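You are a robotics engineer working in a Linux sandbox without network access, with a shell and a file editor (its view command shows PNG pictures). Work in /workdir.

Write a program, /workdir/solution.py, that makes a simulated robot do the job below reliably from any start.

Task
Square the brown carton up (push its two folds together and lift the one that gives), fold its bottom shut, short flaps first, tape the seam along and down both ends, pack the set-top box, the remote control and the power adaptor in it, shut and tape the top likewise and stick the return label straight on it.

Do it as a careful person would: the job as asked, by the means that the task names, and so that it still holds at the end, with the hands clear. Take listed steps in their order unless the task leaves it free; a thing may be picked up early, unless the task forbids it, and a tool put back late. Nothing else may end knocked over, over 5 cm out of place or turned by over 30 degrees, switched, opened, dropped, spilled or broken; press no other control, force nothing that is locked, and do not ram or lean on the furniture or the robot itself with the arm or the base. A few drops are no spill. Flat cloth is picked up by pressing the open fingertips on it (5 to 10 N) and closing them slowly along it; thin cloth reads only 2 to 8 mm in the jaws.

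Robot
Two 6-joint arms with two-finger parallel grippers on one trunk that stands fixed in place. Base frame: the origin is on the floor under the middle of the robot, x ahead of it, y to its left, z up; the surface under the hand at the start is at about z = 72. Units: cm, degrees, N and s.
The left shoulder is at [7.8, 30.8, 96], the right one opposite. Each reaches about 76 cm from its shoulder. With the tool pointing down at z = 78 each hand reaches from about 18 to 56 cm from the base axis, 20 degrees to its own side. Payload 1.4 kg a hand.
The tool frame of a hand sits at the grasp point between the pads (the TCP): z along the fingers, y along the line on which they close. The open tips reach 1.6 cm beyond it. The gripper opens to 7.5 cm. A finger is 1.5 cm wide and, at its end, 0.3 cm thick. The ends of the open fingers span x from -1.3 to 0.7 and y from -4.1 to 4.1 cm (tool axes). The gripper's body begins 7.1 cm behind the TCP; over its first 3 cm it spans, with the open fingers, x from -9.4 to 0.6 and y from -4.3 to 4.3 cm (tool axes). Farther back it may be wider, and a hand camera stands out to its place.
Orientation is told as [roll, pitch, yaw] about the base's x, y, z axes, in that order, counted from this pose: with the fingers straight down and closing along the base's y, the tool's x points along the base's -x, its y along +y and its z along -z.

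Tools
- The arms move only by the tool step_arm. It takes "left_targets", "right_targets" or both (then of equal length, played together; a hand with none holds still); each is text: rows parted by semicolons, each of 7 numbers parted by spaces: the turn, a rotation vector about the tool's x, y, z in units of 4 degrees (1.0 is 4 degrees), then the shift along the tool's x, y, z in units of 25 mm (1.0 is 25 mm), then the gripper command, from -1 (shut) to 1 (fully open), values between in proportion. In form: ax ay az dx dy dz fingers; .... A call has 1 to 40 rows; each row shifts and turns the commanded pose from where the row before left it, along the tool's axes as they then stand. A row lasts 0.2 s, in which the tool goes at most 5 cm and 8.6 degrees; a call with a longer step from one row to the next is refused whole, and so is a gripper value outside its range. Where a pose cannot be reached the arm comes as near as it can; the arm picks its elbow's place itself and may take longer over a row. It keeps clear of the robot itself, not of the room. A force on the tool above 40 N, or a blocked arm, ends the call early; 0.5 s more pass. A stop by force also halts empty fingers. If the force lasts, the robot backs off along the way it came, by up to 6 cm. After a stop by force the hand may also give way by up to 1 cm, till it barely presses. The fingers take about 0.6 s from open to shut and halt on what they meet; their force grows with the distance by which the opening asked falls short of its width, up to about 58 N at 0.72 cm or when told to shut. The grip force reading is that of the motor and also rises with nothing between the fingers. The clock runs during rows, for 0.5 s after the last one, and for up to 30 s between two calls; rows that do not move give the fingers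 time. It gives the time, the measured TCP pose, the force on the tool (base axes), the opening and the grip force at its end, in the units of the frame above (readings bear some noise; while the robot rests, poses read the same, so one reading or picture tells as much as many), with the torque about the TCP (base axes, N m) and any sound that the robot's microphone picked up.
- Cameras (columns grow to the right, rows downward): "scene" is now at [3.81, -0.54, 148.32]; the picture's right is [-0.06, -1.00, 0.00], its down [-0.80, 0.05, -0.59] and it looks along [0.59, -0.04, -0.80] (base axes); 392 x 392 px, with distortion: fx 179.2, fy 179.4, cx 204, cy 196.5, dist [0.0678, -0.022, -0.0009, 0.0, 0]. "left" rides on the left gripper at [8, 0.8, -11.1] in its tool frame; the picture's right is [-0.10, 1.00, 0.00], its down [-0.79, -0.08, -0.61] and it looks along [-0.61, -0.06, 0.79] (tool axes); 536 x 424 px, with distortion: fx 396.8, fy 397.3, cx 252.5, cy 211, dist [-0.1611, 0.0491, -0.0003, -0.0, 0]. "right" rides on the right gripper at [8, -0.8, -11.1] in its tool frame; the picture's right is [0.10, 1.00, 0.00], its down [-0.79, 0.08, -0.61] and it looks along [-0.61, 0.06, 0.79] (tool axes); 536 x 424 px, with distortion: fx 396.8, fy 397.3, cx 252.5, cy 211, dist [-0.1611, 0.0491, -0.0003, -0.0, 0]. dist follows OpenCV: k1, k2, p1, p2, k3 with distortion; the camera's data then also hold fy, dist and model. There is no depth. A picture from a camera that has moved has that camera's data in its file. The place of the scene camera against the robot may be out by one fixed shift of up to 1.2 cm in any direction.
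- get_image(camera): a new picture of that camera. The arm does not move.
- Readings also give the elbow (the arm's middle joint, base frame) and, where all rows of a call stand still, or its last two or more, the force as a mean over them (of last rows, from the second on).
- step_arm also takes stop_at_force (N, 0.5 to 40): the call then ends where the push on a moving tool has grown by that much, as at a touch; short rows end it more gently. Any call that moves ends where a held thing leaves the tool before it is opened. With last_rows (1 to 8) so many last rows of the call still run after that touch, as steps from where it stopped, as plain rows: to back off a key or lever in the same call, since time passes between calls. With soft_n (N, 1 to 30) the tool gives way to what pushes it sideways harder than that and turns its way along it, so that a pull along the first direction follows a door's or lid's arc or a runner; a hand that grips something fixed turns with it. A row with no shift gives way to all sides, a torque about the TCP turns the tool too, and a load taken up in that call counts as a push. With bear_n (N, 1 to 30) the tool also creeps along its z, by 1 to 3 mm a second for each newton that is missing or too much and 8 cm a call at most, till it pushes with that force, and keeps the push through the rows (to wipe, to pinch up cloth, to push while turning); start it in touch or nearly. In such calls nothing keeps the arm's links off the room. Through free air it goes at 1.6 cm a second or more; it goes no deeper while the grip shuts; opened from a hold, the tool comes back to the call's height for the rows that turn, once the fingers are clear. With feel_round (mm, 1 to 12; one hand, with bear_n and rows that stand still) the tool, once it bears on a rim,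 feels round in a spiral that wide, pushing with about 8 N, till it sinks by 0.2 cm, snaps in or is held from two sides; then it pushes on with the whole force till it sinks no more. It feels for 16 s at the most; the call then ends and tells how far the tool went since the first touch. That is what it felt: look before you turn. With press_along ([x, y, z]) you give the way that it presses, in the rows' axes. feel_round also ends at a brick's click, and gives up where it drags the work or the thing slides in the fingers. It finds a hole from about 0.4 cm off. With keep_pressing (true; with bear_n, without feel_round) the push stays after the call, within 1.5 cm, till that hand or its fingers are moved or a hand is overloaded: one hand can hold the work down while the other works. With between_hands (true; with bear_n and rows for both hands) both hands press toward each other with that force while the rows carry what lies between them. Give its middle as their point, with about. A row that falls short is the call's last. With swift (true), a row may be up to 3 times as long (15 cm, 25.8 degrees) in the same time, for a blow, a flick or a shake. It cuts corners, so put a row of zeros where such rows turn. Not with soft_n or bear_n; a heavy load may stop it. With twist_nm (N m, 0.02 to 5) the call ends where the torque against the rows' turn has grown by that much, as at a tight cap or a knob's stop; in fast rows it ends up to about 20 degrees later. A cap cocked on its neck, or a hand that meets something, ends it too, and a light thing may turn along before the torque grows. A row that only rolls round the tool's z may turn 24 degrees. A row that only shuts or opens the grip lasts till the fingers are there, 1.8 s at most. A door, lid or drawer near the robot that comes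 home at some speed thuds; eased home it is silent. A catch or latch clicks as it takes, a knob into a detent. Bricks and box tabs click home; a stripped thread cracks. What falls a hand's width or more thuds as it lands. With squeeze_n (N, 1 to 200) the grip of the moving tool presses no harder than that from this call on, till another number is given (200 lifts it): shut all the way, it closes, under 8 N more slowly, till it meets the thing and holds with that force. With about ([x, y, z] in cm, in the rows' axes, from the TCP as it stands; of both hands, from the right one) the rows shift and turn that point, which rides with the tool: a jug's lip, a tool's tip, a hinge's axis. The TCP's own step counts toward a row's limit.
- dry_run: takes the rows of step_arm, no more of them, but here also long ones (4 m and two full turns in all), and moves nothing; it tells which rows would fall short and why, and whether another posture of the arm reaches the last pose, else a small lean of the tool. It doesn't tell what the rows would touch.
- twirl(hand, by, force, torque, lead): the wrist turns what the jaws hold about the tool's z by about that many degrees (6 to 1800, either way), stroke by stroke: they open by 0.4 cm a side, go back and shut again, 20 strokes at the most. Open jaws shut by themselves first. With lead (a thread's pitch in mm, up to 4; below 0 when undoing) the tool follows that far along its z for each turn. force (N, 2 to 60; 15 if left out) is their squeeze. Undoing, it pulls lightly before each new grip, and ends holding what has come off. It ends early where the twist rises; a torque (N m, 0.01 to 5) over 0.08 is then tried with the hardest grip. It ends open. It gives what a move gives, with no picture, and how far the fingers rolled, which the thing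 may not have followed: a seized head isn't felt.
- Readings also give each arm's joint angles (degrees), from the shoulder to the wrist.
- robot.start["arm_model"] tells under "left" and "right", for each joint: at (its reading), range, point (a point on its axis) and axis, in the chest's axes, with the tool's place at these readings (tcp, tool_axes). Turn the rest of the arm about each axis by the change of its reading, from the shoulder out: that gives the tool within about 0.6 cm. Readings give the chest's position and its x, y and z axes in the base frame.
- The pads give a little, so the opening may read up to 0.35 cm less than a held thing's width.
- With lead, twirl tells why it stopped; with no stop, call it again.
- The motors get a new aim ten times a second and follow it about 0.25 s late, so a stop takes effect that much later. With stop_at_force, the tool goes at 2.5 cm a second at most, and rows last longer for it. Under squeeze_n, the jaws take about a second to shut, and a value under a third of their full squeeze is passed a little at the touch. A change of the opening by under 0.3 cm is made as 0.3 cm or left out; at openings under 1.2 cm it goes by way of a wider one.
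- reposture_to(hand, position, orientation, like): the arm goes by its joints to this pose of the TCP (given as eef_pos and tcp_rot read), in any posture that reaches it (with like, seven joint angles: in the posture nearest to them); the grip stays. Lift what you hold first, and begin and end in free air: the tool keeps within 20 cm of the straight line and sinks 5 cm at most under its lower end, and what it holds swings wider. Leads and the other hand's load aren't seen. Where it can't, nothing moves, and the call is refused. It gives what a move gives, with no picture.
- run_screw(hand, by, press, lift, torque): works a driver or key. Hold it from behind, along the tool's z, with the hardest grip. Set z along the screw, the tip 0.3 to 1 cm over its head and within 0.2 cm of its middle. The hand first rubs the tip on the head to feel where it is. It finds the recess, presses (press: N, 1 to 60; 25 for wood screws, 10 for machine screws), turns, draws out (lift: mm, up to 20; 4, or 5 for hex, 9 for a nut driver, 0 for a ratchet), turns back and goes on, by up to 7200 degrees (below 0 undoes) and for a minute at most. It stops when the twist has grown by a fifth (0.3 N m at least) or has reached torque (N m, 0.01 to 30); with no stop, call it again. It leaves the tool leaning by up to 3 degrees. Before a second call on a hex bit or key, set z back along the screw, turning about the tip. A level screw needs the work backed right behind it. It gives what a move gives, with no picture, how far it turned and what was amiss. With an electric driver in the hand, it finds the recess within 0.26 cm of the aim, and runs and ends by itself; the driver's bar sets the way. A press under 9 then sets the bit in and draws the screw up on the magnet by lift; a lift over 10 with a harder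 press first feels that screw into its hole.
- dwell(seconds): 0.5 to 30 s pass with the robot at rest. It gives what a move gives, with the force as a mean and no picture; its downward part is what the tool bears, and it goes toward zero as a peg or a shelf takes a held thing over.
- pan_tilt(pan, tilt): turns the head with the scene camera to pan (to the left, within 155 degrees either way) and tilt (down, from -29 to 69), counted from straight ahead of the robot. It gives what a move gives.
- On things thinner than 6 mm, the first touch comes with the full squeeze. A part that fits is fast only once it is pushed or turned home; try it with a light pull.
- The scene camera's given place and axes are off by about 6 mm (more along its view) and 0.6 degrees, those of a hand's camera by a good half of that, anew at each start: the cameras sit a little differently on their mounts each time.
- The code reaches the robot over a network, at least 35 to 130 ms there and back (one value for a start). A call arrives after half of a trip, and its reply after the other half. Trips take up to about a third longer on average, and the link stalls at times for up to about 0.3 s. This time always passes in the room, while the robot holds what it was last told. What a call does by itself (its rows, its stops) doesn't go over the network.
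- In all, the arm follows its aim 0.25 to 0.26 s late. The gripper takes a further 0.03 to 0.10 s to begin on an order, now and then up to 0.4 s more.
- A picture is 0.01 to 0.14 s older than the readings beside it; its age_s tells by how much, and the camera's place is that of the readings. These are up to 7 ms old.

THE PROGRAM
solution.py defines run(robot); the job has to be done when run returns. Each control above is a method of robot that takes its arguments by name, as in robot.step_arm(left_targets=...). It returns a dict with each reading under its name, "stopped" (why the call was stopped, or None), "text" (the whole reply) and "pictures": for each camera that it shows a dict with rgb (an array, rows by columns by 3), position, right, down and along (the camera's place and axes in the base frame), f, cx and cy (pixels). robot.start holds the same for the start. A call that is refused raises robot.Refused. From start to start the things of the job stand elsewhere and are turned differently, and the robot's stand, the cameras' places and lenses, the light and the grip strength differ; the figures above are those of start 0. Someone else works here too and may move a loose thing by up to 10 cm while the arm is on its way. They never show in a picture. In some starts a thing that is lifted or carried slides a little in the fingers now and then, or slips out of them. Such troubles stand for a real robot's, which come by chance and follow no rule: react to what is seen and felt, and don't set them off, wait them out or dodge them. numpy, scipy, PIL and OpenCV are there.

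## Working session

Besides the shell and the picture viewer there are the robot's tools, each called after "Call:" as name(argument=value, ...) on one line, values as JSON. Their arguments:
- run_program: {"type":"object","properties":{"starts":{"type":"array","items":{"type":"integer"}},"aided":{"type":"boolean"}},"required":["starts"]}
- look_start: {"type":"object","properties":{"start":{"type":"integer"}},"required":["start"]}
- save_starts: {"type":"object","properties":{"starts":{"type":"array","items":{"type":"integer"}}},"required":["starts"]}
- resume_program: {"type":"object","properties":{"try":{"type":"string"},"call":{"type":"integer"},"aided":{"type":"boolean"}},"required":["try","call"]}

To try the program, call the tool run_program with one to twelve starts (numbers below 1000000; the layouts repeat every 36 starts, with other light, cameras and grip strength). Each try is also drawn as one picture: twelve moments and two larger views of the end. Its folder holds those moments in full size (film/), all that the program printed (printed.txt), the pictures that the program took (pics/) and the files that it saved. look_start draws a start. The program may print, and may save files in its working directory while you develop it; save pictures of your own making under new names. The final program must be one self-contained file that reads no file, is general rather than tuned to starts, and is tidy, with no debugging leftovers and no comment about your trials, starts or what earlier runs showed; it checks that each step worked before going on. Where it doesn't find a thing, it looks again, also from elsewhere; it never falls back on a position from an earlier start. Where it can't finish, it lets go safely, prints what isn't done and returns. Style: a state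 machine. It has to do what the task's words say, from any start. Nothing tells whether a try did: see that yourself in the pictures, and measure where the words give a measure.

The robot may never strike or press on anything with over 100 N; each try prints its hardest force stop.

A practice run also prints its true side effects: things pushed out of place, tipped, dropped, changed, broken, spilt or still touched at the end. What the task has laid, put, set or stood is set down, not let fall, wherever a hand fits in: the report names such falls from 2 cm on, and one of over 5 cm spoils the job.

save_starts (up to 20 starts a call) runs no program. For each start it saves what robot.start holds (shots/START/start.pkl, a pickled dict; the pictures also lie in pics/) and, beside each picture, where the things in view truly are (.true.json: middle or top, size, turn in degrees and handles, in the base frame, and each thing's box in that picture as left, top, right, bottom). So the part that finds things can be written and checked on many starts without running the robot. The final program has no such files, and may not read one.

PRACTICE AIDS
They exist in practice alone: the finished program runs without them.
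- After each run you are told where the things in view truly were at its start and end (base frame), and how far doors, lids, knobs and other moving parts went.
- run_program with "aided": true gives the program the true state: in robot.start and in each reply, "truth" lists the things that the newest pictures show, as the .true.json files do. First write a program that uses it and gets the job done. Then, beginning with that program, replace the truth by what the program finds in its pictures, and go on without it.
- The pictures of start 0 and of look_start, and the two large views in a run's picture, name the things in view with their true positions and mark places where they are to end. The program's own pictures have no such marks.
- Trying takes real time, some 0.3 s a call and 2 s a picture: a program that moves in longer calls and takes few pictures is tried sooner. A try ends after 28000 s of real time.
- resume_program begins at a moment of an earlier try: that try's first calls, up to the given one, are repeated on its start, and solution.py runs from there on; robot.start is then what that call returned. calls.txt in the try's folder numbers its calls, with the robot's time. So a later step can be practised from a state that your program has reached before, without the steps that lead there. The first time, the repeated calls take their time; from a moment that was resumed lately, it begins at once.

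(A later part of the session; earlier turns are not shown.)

```bash
cd /workdir && cat src/moves.py src/bench.py
```

```text
# ---------------------------------------------------------------- handling things

class Roller:
    """Leads the roller of the gun in the right hand round the carton, and learns on the way where the faces lie."""

    def __init__(self, arms, carton):
        self.arms, self.carton, self.shift = arms, carton, np.zeros(3)

    def aim(self, row):
        return roller_aim(self.carton, *row).but(self.shift)

    def roll(self, *rows):
        """Tape is laid only along a straight line, so the roller is steered after each short step; tells what was heard."""
        arms, carton = self.arms, self.carton
        arms.heard = ""
        for row in rows:
            start, goal = arms.aim["right"].but(-self.shift), roller_aim(carton, *row)
            count = math.ceil(max(norm(goal.point - start.point) / 2.1, norm(rotvec(start.R.T @ goal.R)) / 7.5, 0.1))
            for k in range(1, count + 1):
                arrived = arms.move({"right": start.towards(goal, k / count).but(self.shift)}, speed=0.7)
                point = arms.now("right").point
                if not arrived or norm(self.shift) > 5 or abs((arms.aim["right"].point - point) @ carton.along) > 3.8:
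                    raise Trouble("the gun has met something")
                self.shift = self.shift - np.clip((point - carton.at) @ carton.away, -0.6, 0.6) * carton.away
        if abs(arms.opening("right") - Gun.width) > 0.8:
            raise Trouble("the tape gun has slipped")
        return arms.heard

    def bear(self, *rows):
        """Ends with the roller pressed on a face, which from then on counts as lying where it was met."""
        heard = self.roll(*rows, rows[-1])
        self.shift = self.shift - np.clip(self.arms.lag("right"), -2.2, 2.2) * unit(self.arms.aim["right"].push)
        return heard

    def start(self):
        """Sticks the tape's end to the far wall and lays it up to the middle of the seam."""
        if "rip" not in self.bear(*TAPE_START[1:]) + self.bear(*TAPE_UP):
            raise Trouble("the tape has not stuck to the end wall")
        self.roll(*TAPE_ON)

    def finish(self):
        """Lays the tape on and down the near wall, and cuts it by rocking the gun onto its blade."""
        self.bear(*TAPE_DOWN[1:])
        up = TAPE_DOWN[-1][1]
        for _ in range(6):
            rest = self.arms.now("right").point[2] - self.shift[2] - self.carton.height - TAIL
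            if rest < 0.3:
                break
            up -= min(0.7 * rest + 0.1, 1.2)
            self.roll((12.4, up, 49, -4.5, 1))
        if not any("snap" in self.roll((12.4, up, lean, -4, 1)) for lean in (42, 36, 29, 21)):
            print("the blade was not heard to cut")
        self.arms.move({"right": [self.aim(row) for row in TAPE_OFF[:2]]}, speed=0.7)

    def tear_off(self):
        """Draws the gun aside till the tape parts."""
        carton, now = self.carton, self.arms.now("right")
        clear = now.slack(np.sign((now.point - carton.at) @ carton.along) * 2 * carton.along + 2 * Z, 0)
        self.arms.move({"right": [clear, clear.but(4 * Z - 12 * carton.away)]}, speed=1.5)


class Handler(Planner):
    """The moves that the steps are made of."""

    def go(self, ways, **options):
        if not self.arms.move(ways, **options):
            raise Trouble("an arm was stopped")

    def through(self, stops, **options):
        """Moves through a list of stops, each with an aim for the same hands."""
        self.go({hand: [stop[hand] for stop in stops] for hand in stops[0]}, **options)

    def holding(self, hand):
        return hand in self.held and abs(self.arms.opening(hand) - self.held[hand][0].width) < 0.8

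    def pick(self, thing, grasp):
        arms, hand, gap = self.arms, grasp.hand, min(WIDEST, thing.width + 3)
        self.rest(OTHER[hand])
        self.come_to(thing, {hand: grasp.hover(thing, gap)})
        self.go({hand: grasp.aim(thing, gap).but(3.5 * Z)}, speed=2)
        self.look_closely(thing, hand)
        self.go({hand: grasp.aim(thing, gap).but(3.2 * Z)})
        self.go({hand: grasp.aim(thing, gap)}, speed=1)
        arms.settle(hand, tries=1)
        arms.grip(hand, 0)
        self.held[hand] = (thing, grasp)
        if not self.holding(hand):
            raise Trouble(f"the {thing.name} was missed")
        arms.load[hand] = grasp.load(thing)
        self.go({hand: grasp.hover(thing, 0)}, speed=1.5)
        self.check_hold(hand)

    def check_hold(self, hand):
        if not self.holding(hand):
            raise Trouble(f"the {self.held[hand][0].name} has slipped out")

    def release(self, hand, place, gap):
        """Opens the hand on a thing that has come to stand at a place."""
        thing, _ = self.held.pop(hand)
        vars(thing).update(vars(place))
        self.arms.load[hand] = Load()
        self.arms.grip(hand, gap)

    def put(self, hand, place):
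        arms, (thing, grasp) = self.arms, self.held[hand]
        arms.travel({hand: grasp.hover(place, 0)}, self.obstacles())
        self.check_hold(hand)
        self.go({hand: grasp.aim(place, 0).but(2 * Z)}, speed=2)
        arms.settle(hand)
        self.go({hand: grasp.aim(place, 0).but(-0.3 * Z)}, speed=0.6)
        self.release(hand, place, min(WIDEST, thing.width + 3))
        self.go({hand: grasp.hover(place, None)}, speed=2)

    def direct_grasp(self, thing, wanted):
        grasp, spare = best_of(wanted, lambda grasp: [self.grasp_room(grasp, thing, thing)], 1.0)
        return grasp if spare > 0.15 else None

    def move_over(self, thing, grasp, place):
        self.pick(thing, grasp)
        self.put(grasp.hand, place)
        self.rest()
        self.locate(thing, self.views())

    def relay(self, thing, wanted, ideal):
        """Sets a thing where one of the wanted grasps can take it, or draws it nearer if no hand can pinch it."""
        plan = self.plan_relay(thing, wanted, ideal)
        if plan is not None:
            self.move_over(thing, *plan)
        elif isinstance(thing, Item):
            self.draw_near(thing)
        else:
            raise Trouble(f"the {thing.name} is out of reach")

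    def take(self, thing, wanted, ideal):
        """Takes a thing with one of the wanted grasps, after moving it to where that can be done; tells the hand."""
        for _ in range(4):
            grasp = self.direct_grasp(thing, wanted)
            if grasp is not None:
                self.pick(thing, grasp)
                return grasp.hand
            self.relay(thing, wanted, ideal)
        raise Trouble(f"the {thing.name} cannot be taken")

    def drag(self, thing, goal, points, push):
        """Slides a thing over the table under the fingertips."""
        frames, spare = self.plan_drag(thing, goal, points)
        if spare < -0.3:
            raise Trouble(f"the {thing.name} is out of reach")

        def stop(share, up=0.0, push=0.0):
            return {hand: dragging_aim(thing.towards(goal, share), points[hand], frames[hand], up, push) for hand in points}

        self.come_to(thing, stop(0, 5))
        self.through([stop(0, 1), stop(0, 0, push)], speed=1, hold=1)
        self.through([stop(share, 0, push) for share in np.linspace(0.2, 1, 5)], speed=1, hold=2)
        self.through([stop(1), stop(1, 5)], speed=1.5)
        vars(thing).update(at=goal.at, yaw=goal.yaw)

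    def draw_near(self, item):
        """Drags an item to the nearest place where a hand can pinch it."""
        plan, spare = self.plan_draw(item)
        if spare < -0.3:
            raise Trouble(f"the {item.name} is out of reach")
        place, hand = plan
        self.rest(OTHER[hand])
        self.drag(item, place, {hand: 0.5 * item.R.T @ unit(item.at - place.at)}, 4)
        self.rest()
        self.locate(item, self.views())

    def lead(self, goal):
        """Holds the carton between the fingertips by its end walls and leads it to a goal."""
        arms, carton = self.arms, self.carton
        frames, spare = self.plan_clamp(carton, goal)
        if spare < -0.8:
            raise Trouble("the carton is out of reach")

        def stop(stage, off=0.0, push=0.0, up=0.0):
            return {hand: clamp_aim(hand, frames[hand], stage, off, push).but(up * Z) for hand in SIDE}

        def check_span():
            if abs(norm(arms.now("left").tip - arms.now("right").tip) - Carton.LENGTH) > 1.8:
                self.go({hand: arms.now(hand).slack(3 * SIDE[hand] * carton.along, 0) for hand in SIDE}, speed=1.5)
                raise Trouble("the carton is not between the fingers")

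        self.come_to(carton, stop(Stage(carton, goal, 0), 3.2, up=2))
        way, push = stages(carton, goal), 7 if carton.taped or goal.tumbles > carton.tumbles else 4
        self.go(stop(way[0], 2), speed=2)
        arms.settle(*SIDE)
        self.through([stop(way[0]), stop(way[0], push=push)], speed=0.7, hold=2)
        for part in (way[1:4], way[4:]):
            check_span()
            self.through([stop(stage, push=push) for stage in part], speed=1.5, spin=4, hold=2 * (part[-1] is way[-1]))
        self.through([stop(way[-1]), stop(way[-1], 2.5), stop(way[-1], 3.2, up=2)], speed=1.5)
        vars(carton).update(at=goal.at, yaw=goal.yaw)
        self.rest()

    def move_clear(self, item, *places):
        """Sets an item clear of the carton's work place and of other places for it; tells whether that could be done."""
        self.reserved = [block for place in (self.work_place(), *places) for block in place.surroundings()]
        plans = (self.plan_relay(item, [Grasp(hand, *hold) for hold in item.holds(12) for hand in hands], item.at) for hands in (["right"], SIDE))
        plan = next(filter(None, plans), None)
        self.reserved = []
        if plan is not None:
            self.move_over(item, *plan)
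        return plan is not None

    def clear_area(self, place):
        """Moves an item that is in the way of a place for the carton; tells whether there was one that could be moved."""
        return any(item.floor == TABLE and clearance(item.balls(), place.surroundings()) < 0 and self.move_clear(item, place) for item in self.items)

    def bring_out(self, place):
        """Moves an item that the upright carton would shut in, if need be onto another place for the carton."""
        for item in filter(self.shut_in, self.items):
            if self.move_clear(item, place) or self.move_clear(item):
                return True
            if not self.pinches(item) and self.plan_draw(item)[1] > 0:
                self.draw_near(item)
                return True
        return False

    def make_ready(self, yaws, spare):
        """Slides the carton to a place where the next step has room, unless it stands at one."""
        for enough in (0.4, 0.2, 0.1, 0.0):
            now = spare(self.carton)
            if now >= enough:
                return
            goal, then = self.plan_station(self.carton, yaws, spare)
            if then >= 0.45 or not self.clear_area(self.carton.but(at=STATION - 3 * Y, yaw=yaws[0])):
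                if then < now + 0.2:
                    return
                self.lead(goal)
                self.look_round()

    def fold(self, flaps, way):
        """Bends two flaps in from outside and holds them till the creases have set; tells how far both went."""
        arms, carton = self.arms, self.carton
        frames, spare = self.plan_folding(carton, flaps)
        if spare < -1:
            raise Trouble("the flaps are out of reach")

        def stop(angle, off=0.0, push=0.0, up=0.0):
            return {hand: flap_aim(carton, k, frames[hand], angle, off, push and push + extra[hand]).but(up * Z) for hand, k in flaps.items()}

        extra, passed = dict.fromkeys(SIDE, 0.0), [0]
        self.come_to(carton, stop(0, 2.5, up=3))
        self.go(stop(0, 1.8), speed=2)
        arms.settle(*SIDE)
        self.go(stop(0), speed=1)
        for angle, push in way:
            if not arms.move(stop(angle, push=push), speed=1) or any(arms.lag(hand) > 1.8 and extra[hand] > 4 for hand in SIDE):
                break
            passed.append(angle)
            extra = {hand: float(np.clip(extra[hand] + 2.5 * arms.lag(hand), 0, 5)) for hand in SIDE}
        else:
            arms.dwell(20)
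            if max(map(arms.lag, SIDE)) > 1.5:
                passed.pop()
        back = [stop(angle - 4) for angle in passed[::-1] if angle >= 75] or [stop(passed[-1], 0.5)]
        self.through(back + [stop(min(75, passed[-1]), up=4), stop(0, 2.5, up=3)], speed=1.5)
        carton.flaps, carton.skew = carton.flaps.copy(), 0.0
        carton.flaps[list(flaps.values())] = np.clip(0.68 * (passed[-1] - 13), carton.flaps[list(flaps.values())], 88)
        self.rest()
        return passed[-1]

    def find_fallen(self, thing):
        """Finds a thing that has slipped out of a hand; an item that was over the open carton lies in it."""
        carton = self.carton
        if isinstance(thing, Item) and isinstance(carton, Carton) and carton.tumbles == 3 and carton.covers(thing.at):
            thing.floor = TABLE + 0.7
        else:
            self.locate(thing, self.views())

    def let_go(self):
        """Backs both hands off, sets down what they hold and brings them to rest."""
        arms, fallen = self.arms, []
        for hand in SIDE:
            aim = arms.aim[hand] = arms.now(hand).but(gap=arms.gap[hand])
            if hand in self.held and not self.holding(hand):
                fallen.append(self.held[hand][0])
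                self.release(hand, fallen[-1].but(at=level(aim.tip)), min(5.0, fallen[-1].width + 3))
            ways = [arms.aim[hand].but(7 * unit(Z - share * aim.R[:, 2])) for share in (1, 0, 5)] + [arms.aim[hand].but(up * Z) for up in (3, 0)]
            arms.move({hand: best_of(ways, lambda way: [room(hand, way, self.obstacles())], 1.0)[0]}, speed=1.5)
        for hand in list(self.held):
            self.put(hand, self.held[hand][0])
        self.rest()
        for thing in fallen:
            self.find_fallen(thing)


# ---------------------------------------------------------------- knowing where things are

class Moved(Trouble):
    """A thing is no longer where it was when the move was planned."""


class Bench:
    """What is known of the table and the things on it, and the ways to look at them and get to them."""

    def __init__(self, robot):
        self.arms = Arms(robot)
        self.eyes = Eyes(self.arms)
        self.table, self.carton, self.gun, self.feeder = None, FlatCarton(), Gun(), Feeder()
        self.items, self.held, self.reserved = [SetTopBox(), Remote(), Adaptor()], {}, []
        self.label, self.gun_home = None, None

    def things(self):
        """The things that stand on the table."""
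        held = [thing for thing, _ in self.held.values()]
        return [thing for thing in (self.carton, self.gun, self.feeder, *self.items) if thing.floor == TABLE and thing not in held]

    def others(self, *but):
        return [self.table.leaflet] + [block for thing in self.things() if thing.known and thing not in but for block in thing.blocks()]

    def obstacles(self, *but):
        if self.table is None:
            return [Block.between((0, -200, 0), (200, 200, TABLE + 10))]
        beside = Block.between((self.table.front + 5, -200, 0), (200, self.table.right - 8, TABLE + 14))
        return [TABLE_TOP, beside, *self.others(*but)]

    def rest(self, *hands):
        self.arms.travel({hand: rest_aim(hand) for hand in hands or SIDE}, self.obstacles())

    def views(self, *hands):
        return [self.eyes.view(camera) for camera in ("scene", *hands)]

    def cleared(self, view, thing):
        """A view without the other things that could hide a thing or be taken for it."""
        known = [other for other in self.things() if other.known and other is not thing]
        if isinstance(thing, Card):
            known = [other for other in known if other is self.gun or norm(other.at - view.at) < norm(thing.at - view.at)]
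        blocks = [block for other in known if other is not self.carton for block in other.blocks()] + [self.table.leaflet] * (thing.name != "carton")
        view = view.without([block.balls(50) for block in blocks], 0.2)
        if isinstance(thing, Item):
            view.open &= self.table.inside(view.spots(TABLE)) > 0.3
        if self.carton in known and isinstance(self.carton, Carton) and thing.floor == TABLE:
            look = self.carton.look(view)
            view.open &= ~(look.cover(self.carton.faces()) & (cv2.morphologyEx(look.likeness, cv2.MORPH_CLOSE, np.ones((7, 7))) > 0.3))
        return view

    def best_fit(self, guesses, views, within):
        """Of some guesses at a thing, the one that fits the views best within some distance of its place; and how well."""
        spots, found = plan_spots(TABLE), []
        for guess in guesses:
            allowed = (self.table.inside(spots) > -1) & (np.linalg.norm(spots - level(guess.at, TABLE), axis=-1) < within)
            looks = [guess.look(view) for view in views]
            above = [look for look in looks[1:] if look.view.at[2] > guess.height + 14 and look.agreement(guess.faces())[0] > 0.3]
            starts = [guess] * guess.known + [searched(guess, look, allowed) for look in looks[:1] + above]
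            for k, start in enumerate(starts):
                if all(start.way_from(before) > 2 for before in starts[:k]):
                    thing = fitted(start, looks)
                    seen, filled = np.array([look.agreement(thing.faces()) for look in looks]).T
                    found.append((sum(look.score(thing.faces()) for look in looks), seen @ filled / max(seen.sum(), 0.5), thing))
        return max(found, key=lambda entry: entry[0])[:0:-1]

    def spot(self, thing, views, guesses=None, within=14.0):
        """Brings what is known of a thing up to date, if the views show it."""
        views = [self.cleared(view, thing) for view in views]
        found, quality = self.best_fit(guesses or [thing], views, within if thing.known else 200)
        if quality >= 0.5:
            thing.__class__, thing.__dict__ = type(found), dict(vars(found), known=True)
        return quality >= 0.5

    def locate(self, thing, views, guesses=None):
        """Finds a thing in the views, or else anywhere on the table with the arms out of the way, or else from close by."""
        if self.spot(thing, views, guesses, 200 if isinstance(thing, Item) else 14):
            return
        self.rest()
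        views = self.views()
        if self.spot(thing, views, guesses, 200):
            return
        for hand in SIDE:
            if hand not in self.held:
                target = level(thing.at, TABLE) if thing.known else vec(self.table.front + 25, self.table.left - 44 + 24 * SIDE[hand], TABLE)
                for aim in self.eyes.lookouts(hand, target, self.obstacles(), 2, (30, 48), (25, 80)):
                    self.arms.travel({hand: aim}, self.obstacles())
                    if self.spot(thing, [self.eyes.view(hand)], guesses, 200):
                        return
                self.rest(hand)
        raise Trouble(f"the {thing.name} is not to be seen")

    def follow(self, things, views):
        """Finds again those of some things that are seen to have left their place; tells whether there were any."""
        moved = False
        for thing in things:
            if thing is not self.carton and thing.shows:
                shares = [thing.look(self.cleared(view, thing)).agreement(thing.faces()) for view in views if view.takes_in(thing.faces())]
                if max((filled for seen, filled in shares if seen > 0.6), default=1) < 0.5:
                    before = thing.but()
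                    moved |= self.spot(thing, views) and thing.way_from(before) > 2
        return moved

    def look_round(self, guesses=None):
        """Finds the carton, and any other thing that has left its place."""
        views = self.views()
        self.locate(self.carton, views, guesses)
        self.follow(self.things(), views)
        return views[0]

    def come_to(self, thing, aims, touched=()):
        """Brings the hands to their aims near a thing and looks once more at it."""
        self.arms.travel(aims, self.obstacles(*touched))
        self.look_closely(thing, *aims)

    def check_unmoved(self, thing):
        seen = thing.but()
        if self.spot(seen, self.views()) and seen.way_from(thing) > 2:
            vars(thing).update(vars(seen))
            raise Moved(f"the {thing.name} has been moved")

    def look_closely(self, thing, *hands):
        before = thing.but()
        self.arms.settle(*hands)
        views = self.views(*hands)
        if not self.spot(thing, views):
            raise Trouble(f"the {thing.name} is not to be seen")
        if thing.way_from(before) > 3:
            raise Moved(f"the {thing.name} has been moved")
        tips = [level(self.arms.now(hand).tip) for hand in hands]
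        if self.follow([other for other in self.things() if other is not thing and cdist([other.at], tips).min() < 22], views):
            raise Moved("a thing near the hands has been moved")
```

```bash
cd /workdir && cat src/ways.py src/plans.py
```

```text
# ---------------------------------------------------------------- the ways of the hands round the carton

class Grasp:
    """A hand's hold on a thing: the TCP's place and the tool's frame, both in the thing's own frame."""

    def __init__(self, hand, point, R):
        self.hand, self.point, self.R = hand, point, R

    def aim(self, thing, gap):
        return Aim(level(thing.at, thing.floor) + thing.R @ self.point, thing.R @ self.R, gap)

    def hover(self, thing, gap):
        return self.aim(thing, gap).but(7 * Z)

    def load(self, thing):
        aim = self.aim(thing, 0)
        return Load(placed(thing.balls(), -aim.R.T @ aim.p, aim.R.T), thing.weight, self.R.T @ (thing.middle - self.point))


def dragging_aim(thing, point, R, up=0.0, push=0.0):
    """A fingertip on the top of a thing, at a point of the thing's own frame."""
    return tip_at(level(thing.at, thing.height + 0.7 * abs(R[2, 0]) + up) + thing.R @ point, R, push=-push * Z)


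def squaring_aim(hand, flat, pitch, angle, push=0.0, down=0.0):
    """A fingertip's edge on one fold of the flat carton, level with its crease, as the fold that gives rises by an angle."""
    along, (cos, sin, _) = heading(flat.yaw), heading(angle)
    tip, chord = flat.at + (TABLE + 0.2) * Z - 18.8 * along, unit((22 + 15 * cos) * along + 15 * sin * Z)
    if hand == "left":
        lean, force = 33, push * level(chord) - (0.15 * push + 1.5) * (push > 0) * Z
    else:
        lean, force = -28, -push * chord - down * Z
        tip = tip + (22.6 + 15 * cos) * along + (0.38 + 15 * sin) * Z
    return tip_at(tip, turn(Z, flat.yaw + 90) @ turn(X, -lean) @ turn(Y, -pitch) @ DOWN, push=force)


def leaning_wall(flat):
    """The end wall of a flat carton that is bent past square."""
    return Block((-24.7, 0, TABLE + 4.2), (15, 25, 0.5), turn(Y, 34)).placed(flat.at, flat.R)


class Stage:
    """The carton on its way to a goal, which may lie a tumble ahead: its yaw, its bulk and where it is held.

    For a tumble it is held by its centre of mass, where it follows the turn of the hands. It comes down on an
    edge while moving forward, so that the table tips it the rest of the way."""

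    TIPPING, SLIDING = ((0, 0.5, 0), (0, 1.0, -1.2), (0, 1.5, -0.6)), (-1.5, 2.2, -1.5, 2.2)
    TURNS, RUN_UPS = (75, 66, 66), (8, 5, 4)
    TUMBLE = ((0, 0, 0), (0.2, 0.6, 0.25), (0.45, 0.9, 0.5), (0.75, 0.9, 0.75), (1, 0.7, 1), (1, 0, 0.5), (1, -0.3, 0))

    def __init__(self, carton, goal, k):
        bulk, point = carton.bulk()[0], self.SLIDING[carton.tumbles] * Z
        step, self.turn, tilt, lift, back = carton.towards(goal, k / 6), 0.0, 0.0, 0.0, 0.0
        if goal.tumbles > carton.tumbles:
            share, lift, back = self.TUMBLE[k] * vec(1, 1, self.RUN_UPS[carton.tumbles])
            step, self.turn, point = carton.towards(goal, share), share * self.TURNS[carton.tumbles], self.TIPPING[carton.tumbles]
            tilt = np.interp(k, (4, 5, 6), (self.turn, 0.65 * self.turn + 31.5, 90))
        R, middle = step.R @ turn(X, tilt), bulk.centre - carton.height * Z
        centre = level(step.at - back * step.away, TABLE + np.abs(R[2]) @ bulk.size / 2 - R[2] @ middle + lift)
        self.yaw, self.bulk, self.point = step.yaw, Block(middle, bulk.size).placed(centre, R), centre + R @ point


def stages(carton, goal):
    return [Stage(carton, goal, k) for k in range(len(Stage.TUMBLE))]


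def clamp_aim(hand, R, stage, off=0.0, push=0.0):
    """The end of a finger's back on an end wall. R is told in the carton's frame."""
    out = SIDE[hand] * heading(stage.yaw)
    point = stage.point + (Carton.LENGTH / 2 + 0.6 * abs(R[0, 0]) + off) * out
    return tip_at(point, turn(Z, stage.yaw) @ turn(X, stage.turn) @ R, push=-push * out)


def flap_aim(carton, k, R, angle, off=0.0, push=0.0):
    """A fingertip on the outer face of a flap, near its free edge. The hands lean apart where the short flaps come closest."""
    hinge, out, length = carton.hinge(k)
    R = turn(np.cross(Z, out), (k < 2) * np.interp(angle, (6, 36, 90, 128, 152), (0, 11, 11, 0, -6))) @ R
    cos, sin, _ = heading(angle)
    normal = cos * out + sin * Z
    thickness = 0.25 + 0.8 * abs(R[:, 0] @ normal) + 0.3 * abs(R[:, 1] @ normal)
    reach = length - np.interp(angle, (15, 40, 90, 120), (1.7, 1.2, 1.7, 1.4))
    point = hinge + reach * (cos * Z - sin * out) + (off + thickness) * normal
    return tip_at(point - 1.3 * (k < 2) * carton.away, R, push=-push * normal)


SHORT_FLAPS, LONG_FLAPS = {"left": 1, "right": 0}, {"left": 3, "right": 2}
SHORT_FOLD = ((6, 3), (14, 5), (24, 6), (36, 6), (50, 6), (70, 6), (90, 6), (110, 6), (128, 6), (140, 6), (152, 6))
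LONG_FOLD = ((6, 4), (14, 7), (24, 8), (36, 8), (50, 8), (65, 8), (80, 8), (90, 9))


def flap_block(carton, k, angle, inward):
    """A flap, made thicker on its inner or its outer side."""
    hinge, out, length = carton.hinge(k)
    cos, sin, _ = heading(angle)
    R = np.column_stack([cos * out + sin * Z, np.cross(Z, out), cos * Z - sin * out])
    return Block(hinge + R @ (-1 if inward else 0.7, 0, length / 2), (2, carton.WIDTH if k < 2 else carton.LENGTH, length), R)


TAIL = 0.3
TAPE_START = ((-15, TAIL, -10, 0, 0), (-12.6, TAIL, -10, 1, 0), (-12.4, TAIL, -10, 5, 0))
TAPE_UP = ((-12.4, TAIL, -10, 5.5, 0), (-12.4, 4.2, -10, 5, 0), (-12.4, 4.9, -10, 2.5, 0), (-12.3, 6.5, -10, 1, 0), (-9.4, 6.7, -9, 0, 0),
           (-9, 6.1, -8, 0, 2), (-9, 6.1, -8, 0, 6))
TAPE_ON = ((-9, 6.1, -8, 0, 7), (1, 6.1, 0, 0, 7))
TAPE_DOWN = ((5.5, 6.1, 10, 0, 7), (7, 6.1, 14, 0, 7), (9.5, 6.1, 48, 0, 6.5), (10.6, 6.1, 49, 0, 5), (13.6, 6.1, 49, 0, 3), (13.6, 3.6, 49, 0, 0),
             (12.4, 3.4, 49, -2, 0), (12.4, 3.4, 49, -4.5, 0))
TAPE_OFF = ((13.5, 0.5, 32, 0, 0), (15.5, 1, 34, 0, 0), (15.5, 9, 30, 0, 0), (4, 10.5, 10, 0, 0), (-8, 10.5, -5, 0, 0))


def roller_aim(carton, along, up, lean, forward=0.0, down=0.0):
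    """The hand that has the gun's roller at a point from the carton's middle, the handle leant along the seam."""
    cos, sin, _ = heading(lean)
    gun = np.column_stack([-cos * Z - sin * carton.along, sin * Z - cos * carton.along, -carton.away])
    grip, R = gun @ (Gun.HANDLE - Gun.ROLLER), gun @ Gun.TAPING
    return Aim(carton.centre + along * carton.along + up * Z + grip, R, 0.0, forward * carton.along - down * Z, -R.T @ grip)


def straddle_aim(carton, R, up, push=0.0):
    """Open fingers on both long flaps, by the end of the seam."""
    return tip_at(carton.rim + (6.8 - 0.05 * push) * carton.along + up * Z, R, np.interp(up, (0.7, 3.4), (4.8, 6.8)), -push * Z)


def steady_aim(carton, R, back, push=0.0):
    """A fingertip on the far flap, behind the gun."""
    return tip_at(carton.rim + carton.along + 6 * carton.away + 0.4 * Z + back * unit(Z - 1.5 * R[:, 2]), R, push=-push * Z)


def pinch_frame(side, slant, pitch):
    """One finger above a label and one below, in the label's frame."""
    return turn(Y, pitch) @ turn(Z, slant) @ axes(X, side * Y)


def peeling_aim(feeder, R, back, gap=0.0):
    way = unit(R[:, 2] * (1, 0, 1))
    return tip_at(feeder.point(Label.PINCH - 0.6 * abs(R[0, 0]) * X - back * way), feeder.R @ R, gap)


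def label_place(carton, across):
    """Where the label goes: lengthwise on the middle of a long flap."""
    return Label(carton.at + across * carton.away, carton.yaw + 180).but(floor=carton.rim[2], height=carton.rim[2], known=True)


def laying_aim(label, R, up, gap=0.0, back=0.0):
    """The fingers that hold the label's one end so high over its place, while its other end stays put."""
    free = 5 - Label.PINCH[0]
    return tip_at(label.point((5 - math.sqrt(free ** 2 - min(up, 4.2) ** 2) - back) * X + up * Z), label.R @ R, gap)


def dab_aim(label, R, along, across=0.0, up=0.0, push=0.0):
    return tip_at(label.point(vec(along, across, up + 0.7 * abs(R[2, 0]))), R, push=-push * Z)


def dabs(label, R, rows, columns):
    """The aims of a fingertip that presses on each spot of a grid in turn."""
    return [dab_aim(label, R, along, across, up, push) for along in rows for across in columns
            for up, push in ((1.2, 0), (0, 0), (0, 6), (0, 6), (0, 0), (1.2, 0))]


def packed(item, carton, along, across, floor, yaw):
    return item.but(at=carton.at + along * carton.along + across * carton.away, yaw=carton.yaw + yaw, floor=floor)


def packing_way(grasp, place, carton, lean, gap=0.0):
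    """The hand's way down the middle of the open carton and then aside to an item's place, leant off the far flap."""
    last = grasp.aim(place, gap)
    last = tip_at(last.tip + math.sin(math.radians(lean)) * place.width / 2 * Z, turn(carton.along, -lean) @ last.R, gap)
    across = (place.at - carton.at) @ carton.away
    top = carton.rim[2] + carton.LONG_FLAP + 1.5 - place.floor
    middle = -(across - 0.2 * lean) * carton.away
    return [last.but(middle + top * Z), last.but(middle + 6 * Z), last.but(4 * Z), last]


def carton_walls(carton):
    """The four walls of the upright carton, each with its open flap. The long flaps yield a little."""
    blocks = []
    for k in range(4):
        hinge, out, length = carton.hinge(k)
        thickness, width, aside = (3.3, carton.WIDTH, 1.5) if k < 2 else (0.3, carton.LENGTH, 0.9)
        middle = hinge + (length - carton.DEPTH) / 2 * Z + aside * out
        blocks.append(Block(middle, (thickness, width, length + carton.DEPTH), turn(Z, bearing(out))))
    return blocks


# ---------------------------------------------------------------- choosing places and postures

STATION = vec(45, -15, 0)


class Planner(Bench):
    """Chooses places for the things and postures for the hands; each plan ends with the room that it leaves."""

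    def frames(self, options, trials, blocks, enough=1.2):
        """For each hand the first tool frame with enough room, else the best.

        trials(hand, R) lists the aims of a move, each with the blocks that the fingertips touch then."""
        chosen, stands, least = {}, itertools.repeat(None), np.inf
        for hand, frames in options.items():
            chosen[hand], spare = best_of(frames, lambda R: (room(hand, aim, blocks, touched, other=other)
                                                             for (aim, touched), other in zip(trials(hand, R), stands)), enough)
            stands, least = [arm_balls(hand, aim) for aim, _ in trials(hand, chosen[hand])], min(least, spare)
        return chosen, least

    def space(self, thing, place):
        """How far a thing would stay from the others at a place."""
        return clearance(place.balls(), [STAND, *self.reserved, *self.others(thing)])

    def places(self, thing, xs, ys, yaws, cost, gap, real=None):
        """The free ones of some places for a thing, the cheapest first."""
        places = sorted((thing.but(at=vec(x, y, 0), yaw=yaw) for x in xs for y in ys for yaw in yaws), key=cost)
        return (place for place in places if self.table.inside(place.at) > place.footing and self.space(real or thing, place) >= gap)

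    def plan_squaring(self, flat):
        """The pitches of the hands that square a flat carton up."""
        blocks, along = self.obstacles(self.carton)[1:], heading(flat.yaw)

        def spares(hand, pitch):
            stops = ((2, 1.3, 0), (2, 0, 0), (2, 1.3, 5), *([(2, 13.5, 6)] if hand == "left" else [(70, 0, 0), (100, 0, 0), (146, 0, 0)]))
            for angle, off, up in stops:
                aim = squaring_aim(hand, flat, pitch, angle).but(up * Z - SIDE[hand] * off * along)
                yield min(room(hand, aim, blocks), hand_balls(aim, 3)[:, 2].min() - TABLE + 0.5, margin(hand, aim) / 10 - 0.5)

        found = {hand: best_of((10, 20, 30, 0), lambda pitch: spares(hand, pitch), 2.0) for hand in SIDE}
        return {hand: pitch for hand, (pitch, _) in found.items()}, min(clearance(leaning_wall(flat).balls(), blocks), *(s for _, s in found.values()))

    def plan_drag(self, thing, goal, points):
        """points tells where each hand presses on the thing."""
        def trials(hand, R):
            for share, up in ((0, 0), (1, 0), (0.5, 0), (0, 5), (1, 5)):
                yield dragging_aim(thing.towards(goal, share), points[hand], R, up), [Block.between((0, -200, 0), (200, 200, thing.height))]

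        options = {hand: postures(hand, thing.at, range(8, 76, 8), (0, 45, -45)) for hand in points}
        return self.frames(options, trials, self.obstacles(thing)[1:])

    def plan_clamp(self, carton, goal):
        """The frames of the hands that lead the carton to a goal."""
        way, tipping = stages(carton, goal), goal.tumbles > carton.tumbles
        height = 25 if tipping else carton.bulk()[0].size[2]

        def trials(hand, R):
            for k, off, up in [(k, 0.3, 0) for k in (-1, 0, 2, 4)] + [(k, 3, up) for k in (0, -1) for up in (0, 2)]:
                slab = Block(level(way[k].point, TABLE + height / 2), (Carton.LENGTH, 40, height), turn(Z, way[k].yaw))
                yield clamp_aim(hand, R, way[k], off).but(up * Z), [slab]

        def options(hand):
            pitches = (60, 55, 65, 50, 70, 45) if tipping else (10, 0, 20, 30, 40, -10, -20, 50, 60, 70)
            steep = [(pitch, lean, 45) for lean in (24, 17, 10, 3) for pitch in (30, 45, 15) if not tipping]
            for pitch, lean, roll in [*itertools.product(pitches, (40, 46, 35, 31), [0]), *steep]:
                yield turn(X, -pitch) @ axes(leaning(SIDE[hand] * X, lean), Y) @ turn(Z, SIDE[hand] * roll)

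        frames, spare = self.frames({hand: options(hand) for hand in SIDE}, trials, self.obstacles(self.carton))
        return frames, min(spare, *(clearance(stage.bulk.balls(4), [STAND, *self.others(self.carton)]) + 0.5 for stage in way[2:]))

    def plan_folding(self, carton, flaps):
        """flaps tells which hand folds which flap."""
        def trials(hand, R):
            k = flaps[hand]
            hinge, out, _ = carton.hinge(k)
            wall = Block(hinge - 6.2 * Z - out, (2, carton.WIDTH if k < 2 else carton.LENGTH, 10), turn(Z, bearing(out)))
            standing = [flap_block(carton, j, -8, False) for j in (2, 3) if k < 2]
            for angle in (145 if k < 2 else 92, 0, 45, 80):
                yield flap_aim(carton, k, R, angle), [flap_block(carton, k, angle, True), wall, *standing]
            yield flap_aim(carton, k, R, 0, 2.5).but(3 * Z), [flap_block(carton, k, 0, True), *standing]

        def frames(hand, k):
            hinge, out, _ = carton.hinge(k)
            if k < 2:
                return [axes(leaning(out, lean, -carton.away, pitch), -carton.away) for pitch in (19, 15, 24, 29) for lean in (9, 5, 14)]
            return [R for R in postures(hand, hinge, range(20, 70, 7), (0, 30, -30, 60, -60, 90, -90)) if -0.85 < R[:, 2] @ out / -R[2, 2] < -0.3]

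        return self.frames({hand: frames(hand, k) for hand, k in flaps.items()}, trials, self.obstacles(self.carton), 0.7 if flaps is SHORT_FLAPS else 1.2)

    def plan_taping(self, carton):
        """The left hand's frames while it straddles the seam and while it steadies the carton.

        The robot refuses commands that bring the right palm near the left arm's links, so these are kept well apart."""
        blocks, body = self.obstacles(self.carton, self.gun), [carton.body()]
        gun = Grasp("right", *next(self.gun.holds())).load(self.gun)
        first, second = ([roller_aim(carton, *row) for row in rows] for rows in ((TAPE_START[0], *TAPE_UP[::2], *TAPE_ON), TAPE_DOWN + TAPE_OFF))
        gun_room = min(min(room("right", aim, blocks, held=gun.balls), room("right", aim, body)) for aim in first + second)
        if gun_room < -1:
            return None, None, gun_room
        start, middle, *stands = (arm_balls("right", aim, gun.balls) for aim in (first[0], first[-1], *second[::2], second[-2]))
        palms = np.concatenate([placed(HAND_BODY, *arm_pose("right", commanded_angles("right", aim.but(2.2 * carton.away), gun)))
                                for aim in second[1:len(TAPE_DOWN)]])

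        def straddling(R):
            for up, stand in ((0.5, middle), (7, start), (4, middle)):
                yield room("left", straddle_aim(carton, R, up), blocks, body, other=stand)

        def steadying(R):
            for back, stand in ((5, middle), *((0.3, stand) for stand in stands)):
                yield room("left", steady_aim(carton, R, back), blocks, body, other=stand, ease=7)
            yield 0.5 * apart(palms, link_balls("left", commanded_angles("left", steady_aim(carton, R, 0, 16)))) - 4.6

        options = [axes(leaning(carton.along, pitch, carton.away, side), carton.along) for side in (0, 8, -8) for pitch in (42, 50, 58)]
        straddle, straddle_room = best_of(options, straddling, 1.0)
        steady, steady_room = best_of(postures("left", carton.rim, range(36, 76, 8), (0, 30, -30, 60, -60, 90, -90)), steadying, 1.2)
        return straddle, steady, min(gun_room, straddle_room, steady_room)

    def plan_labelling(self, carton):
        """The left hand's frames for peeling and for laying, the label's place across the carton, the right hand's frame."""
        blocks, body = self.obstacles(self.carton), [carton.body()]
        round_feeder = self.obstacles(self.carton, self.feeder) + body

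        def left_room(option):
            slant, peeling, side, laying, across = option
            for back, gap in ((9.5, 0), (0, 2.5), (5, 2.5)):
                yield room("left", peeling_aim(self.feeder, pinch_frame(side, slant, peeling), back, gap), round_feeder)
            for up, back in ((0.6, 0), (7, 0), (3, 5)):
                yield room("left", laying_aim(label_place(carton, across), pinch_frame(side, slant, laying), up, 0, back), blocks, body)

        options = itertools.product((0, -20, -40), (15, 22, 8, 30), (1, -1), (28, 34), (-3.7, 3.7))
        (slant, peeling, side, laying, across), first = best_of(options, left_room, 0.8)
        label, laying = label_place(carton, across), pinch_frame(side, slant, laying)
        left = arm_balls("left", laying_aim(label, laying, 1))
        pressing, second = best_of(postures("right", carton.rim, range(8, 50, 8), (0, 45, -45) if first > 0 else (0,)),
                                   lambda R: (room("right", dab_aim(label, R, along, 0, up), blocks, body, other=other)
                                              for along, up, other in ((0.5, 0, left), (-4.5, 0, None), (4.5, 0, left), (6, 6, left))), 1.0)
        return pinch_frame(side, slant, peeling), laying, across, pressing, min(first, second)

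    def home_room(self, carton):
        """The room for laying the gun back where it was, beside the carton."""
        blocks, home = self.obstacles(self.carton, self.gun)[1:] + carton.blocks(), self.gun_home
        return min(clearance(home.balls(), carton.blocks()) - 1.5,
                   max(room("right", Grasp("right", *hold).aim(home, 5), blocks) for hold in home.holds()))

    def grasp_room(self, grasp, thing, place, more=()):
        """The room for a hand that takes a thing at a place, or leaves it there."""
        blocks, gap = [*self.obstacles(thing)[1:], *more], min(WIDEST, thing.width + 3)
        spare = room(grasp.hand, grasp.aim(place, gap), blocks, [TABLE_TOP] * (thing is self.gun))
        return spare if spare < 0 else min(spare, room(grasp.hand, grasp.hover(place, gap), blocks))

    def pinches(self, thing):
        """The grasps that reach a thing where it lies."""
        return [grasp for grasp in (Grasp(hand, *hold) for hold in thing.holds() for hand in SIDE) if self.grasp_room(grasp, thing, thing) > 0.3]

    def plan_relay(self, thing, wanted, ideal):
        """A grasp that reaches a thing, and a place from which one of the wanted grasps can then take it."""
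        firsts = self.pinches(thing)
        for gap, spare in ((4, 1.2), (2, 0.6), (1, 0.3)) * bool(firsts):
            for place in self.places(thing, np.arange(max(26, self.table.front + 4.5), 70, 3), np.arange(-72, 12, 2), range(-180, 180, 15),
                                     lambda place: norm((place.at - ideal) * (0.5, 1, 0)) + abs(wrap(place.yaw - thing.yaw)) / 8, gap):
                if any(self.grasp_room(grasp, thing, place, self.reserved) > spare for grasp in wanted):
                    for grasp in firsts:
                        if self.grasp_room(grasp, thing, place) > spare / 2:
                            return grasp, place
        return None

    def plan_draw(self, item):
        """The nearest place where an item could be pinched, and the hand that can drag it there."""
        grasps = [Grasp(hand, point, R) for point, R in item.holds() for hand in SIDE if abs(R[2, 1]) < 0.05]

        def spares(option):
            place, hand = option
            yield max(self.grasp_room(grasp, item, place) for grasp in grasps)
            yield 0.5 + min(self.space(item, item.towards(place, share)) + 2 * (share < 0.3) for share in np.linspace(0.1, 1, 10))
            yield self.plan_drag(item, place, {hand: 0 * X})[1]

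        hands = [hand for hand in SIDE if self.plan_drag(item, item, {hand: 0 * X})[1] > -0.3]
        places = self.places(item, np.arange(26, 66, 3), np.arange(-60, 28, 3), [item.yaw], lambda place: norm(place.at - item.at), 2)
        return best_of(((place, hand) for place in places if norm(place.at - item.at) > 3 for hand in hands), spares, 1.0)

    def work_place(self):
        """The upright, open carton where it will stand for packing."""
        return Carton(vec(max(43, self.table.front + 11), -17, 0), 90).but(tumbles=3)

    def shut_in(self, item):
        """Whether no hand could get at an item with the carton at its work place."""
        later = copy.copy(self)
        later.carton = self.work_place().but(known=True, LENGTH=Carton.LENGTH + 3, WIDTH=Carton.WIDTH + 3)
        return not later.pinches(item) and later.plan_draw(item)[1] < 0.5

    def plan_packing(self, item, grasp, carton):
        """The item's place in the carton and the hand's lean there."""
        shifts, across, up, yaw, lean = item.berth
        places = [packed(item, carton, along, across, TABLE + 0.7 + up, yaw + flip) for along in shifts for flip in (0, 180)]
        blocks = self.obstacles(self.carton, item)[1:] + carton_walls(carton)
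        place, spare = best_of(places, lambda place: (room(grasp.hand, aim, blocks) for aim in packing_way(grasp, place, carton, lean)[::-1]), 0.9)
        return place, lean, spare

    def packing_grasps(self, item, carton):
        """The grasps with which an item can be lowered into the carton."""
        grasps = [Grasp(hand, *hold) for hold in item.holds(12) for hand in SIDE]
        spares = [self.plan_packing(item, grasp, carton)[2] for grasp in grasps]
        return [grasp for grasp, spare in zip(grasps, spares) if spare > min(0.3, max(spares) - 0.3)], max(spares)

    def plan_station(self, carton, yaws, spare):
        """A place near the middle of the work area where a step has room and to which the carton can be led."""
        def cost(place):
            return norm(place.at - STATION) + abs(place.yaw - yaws[0]) / 3

        def spares(place):
            yield self.plan_clamp(self.carton, place)[1] + 0.3
            yield spare(place)

        places = itertools.islice(self.places(carton, np.arange(39, 56, 2), np.arange(-35, -6, 2), yaws, cost, 0.8, self.carton), 250)
        return best_of(places, spares, 0.7)
```

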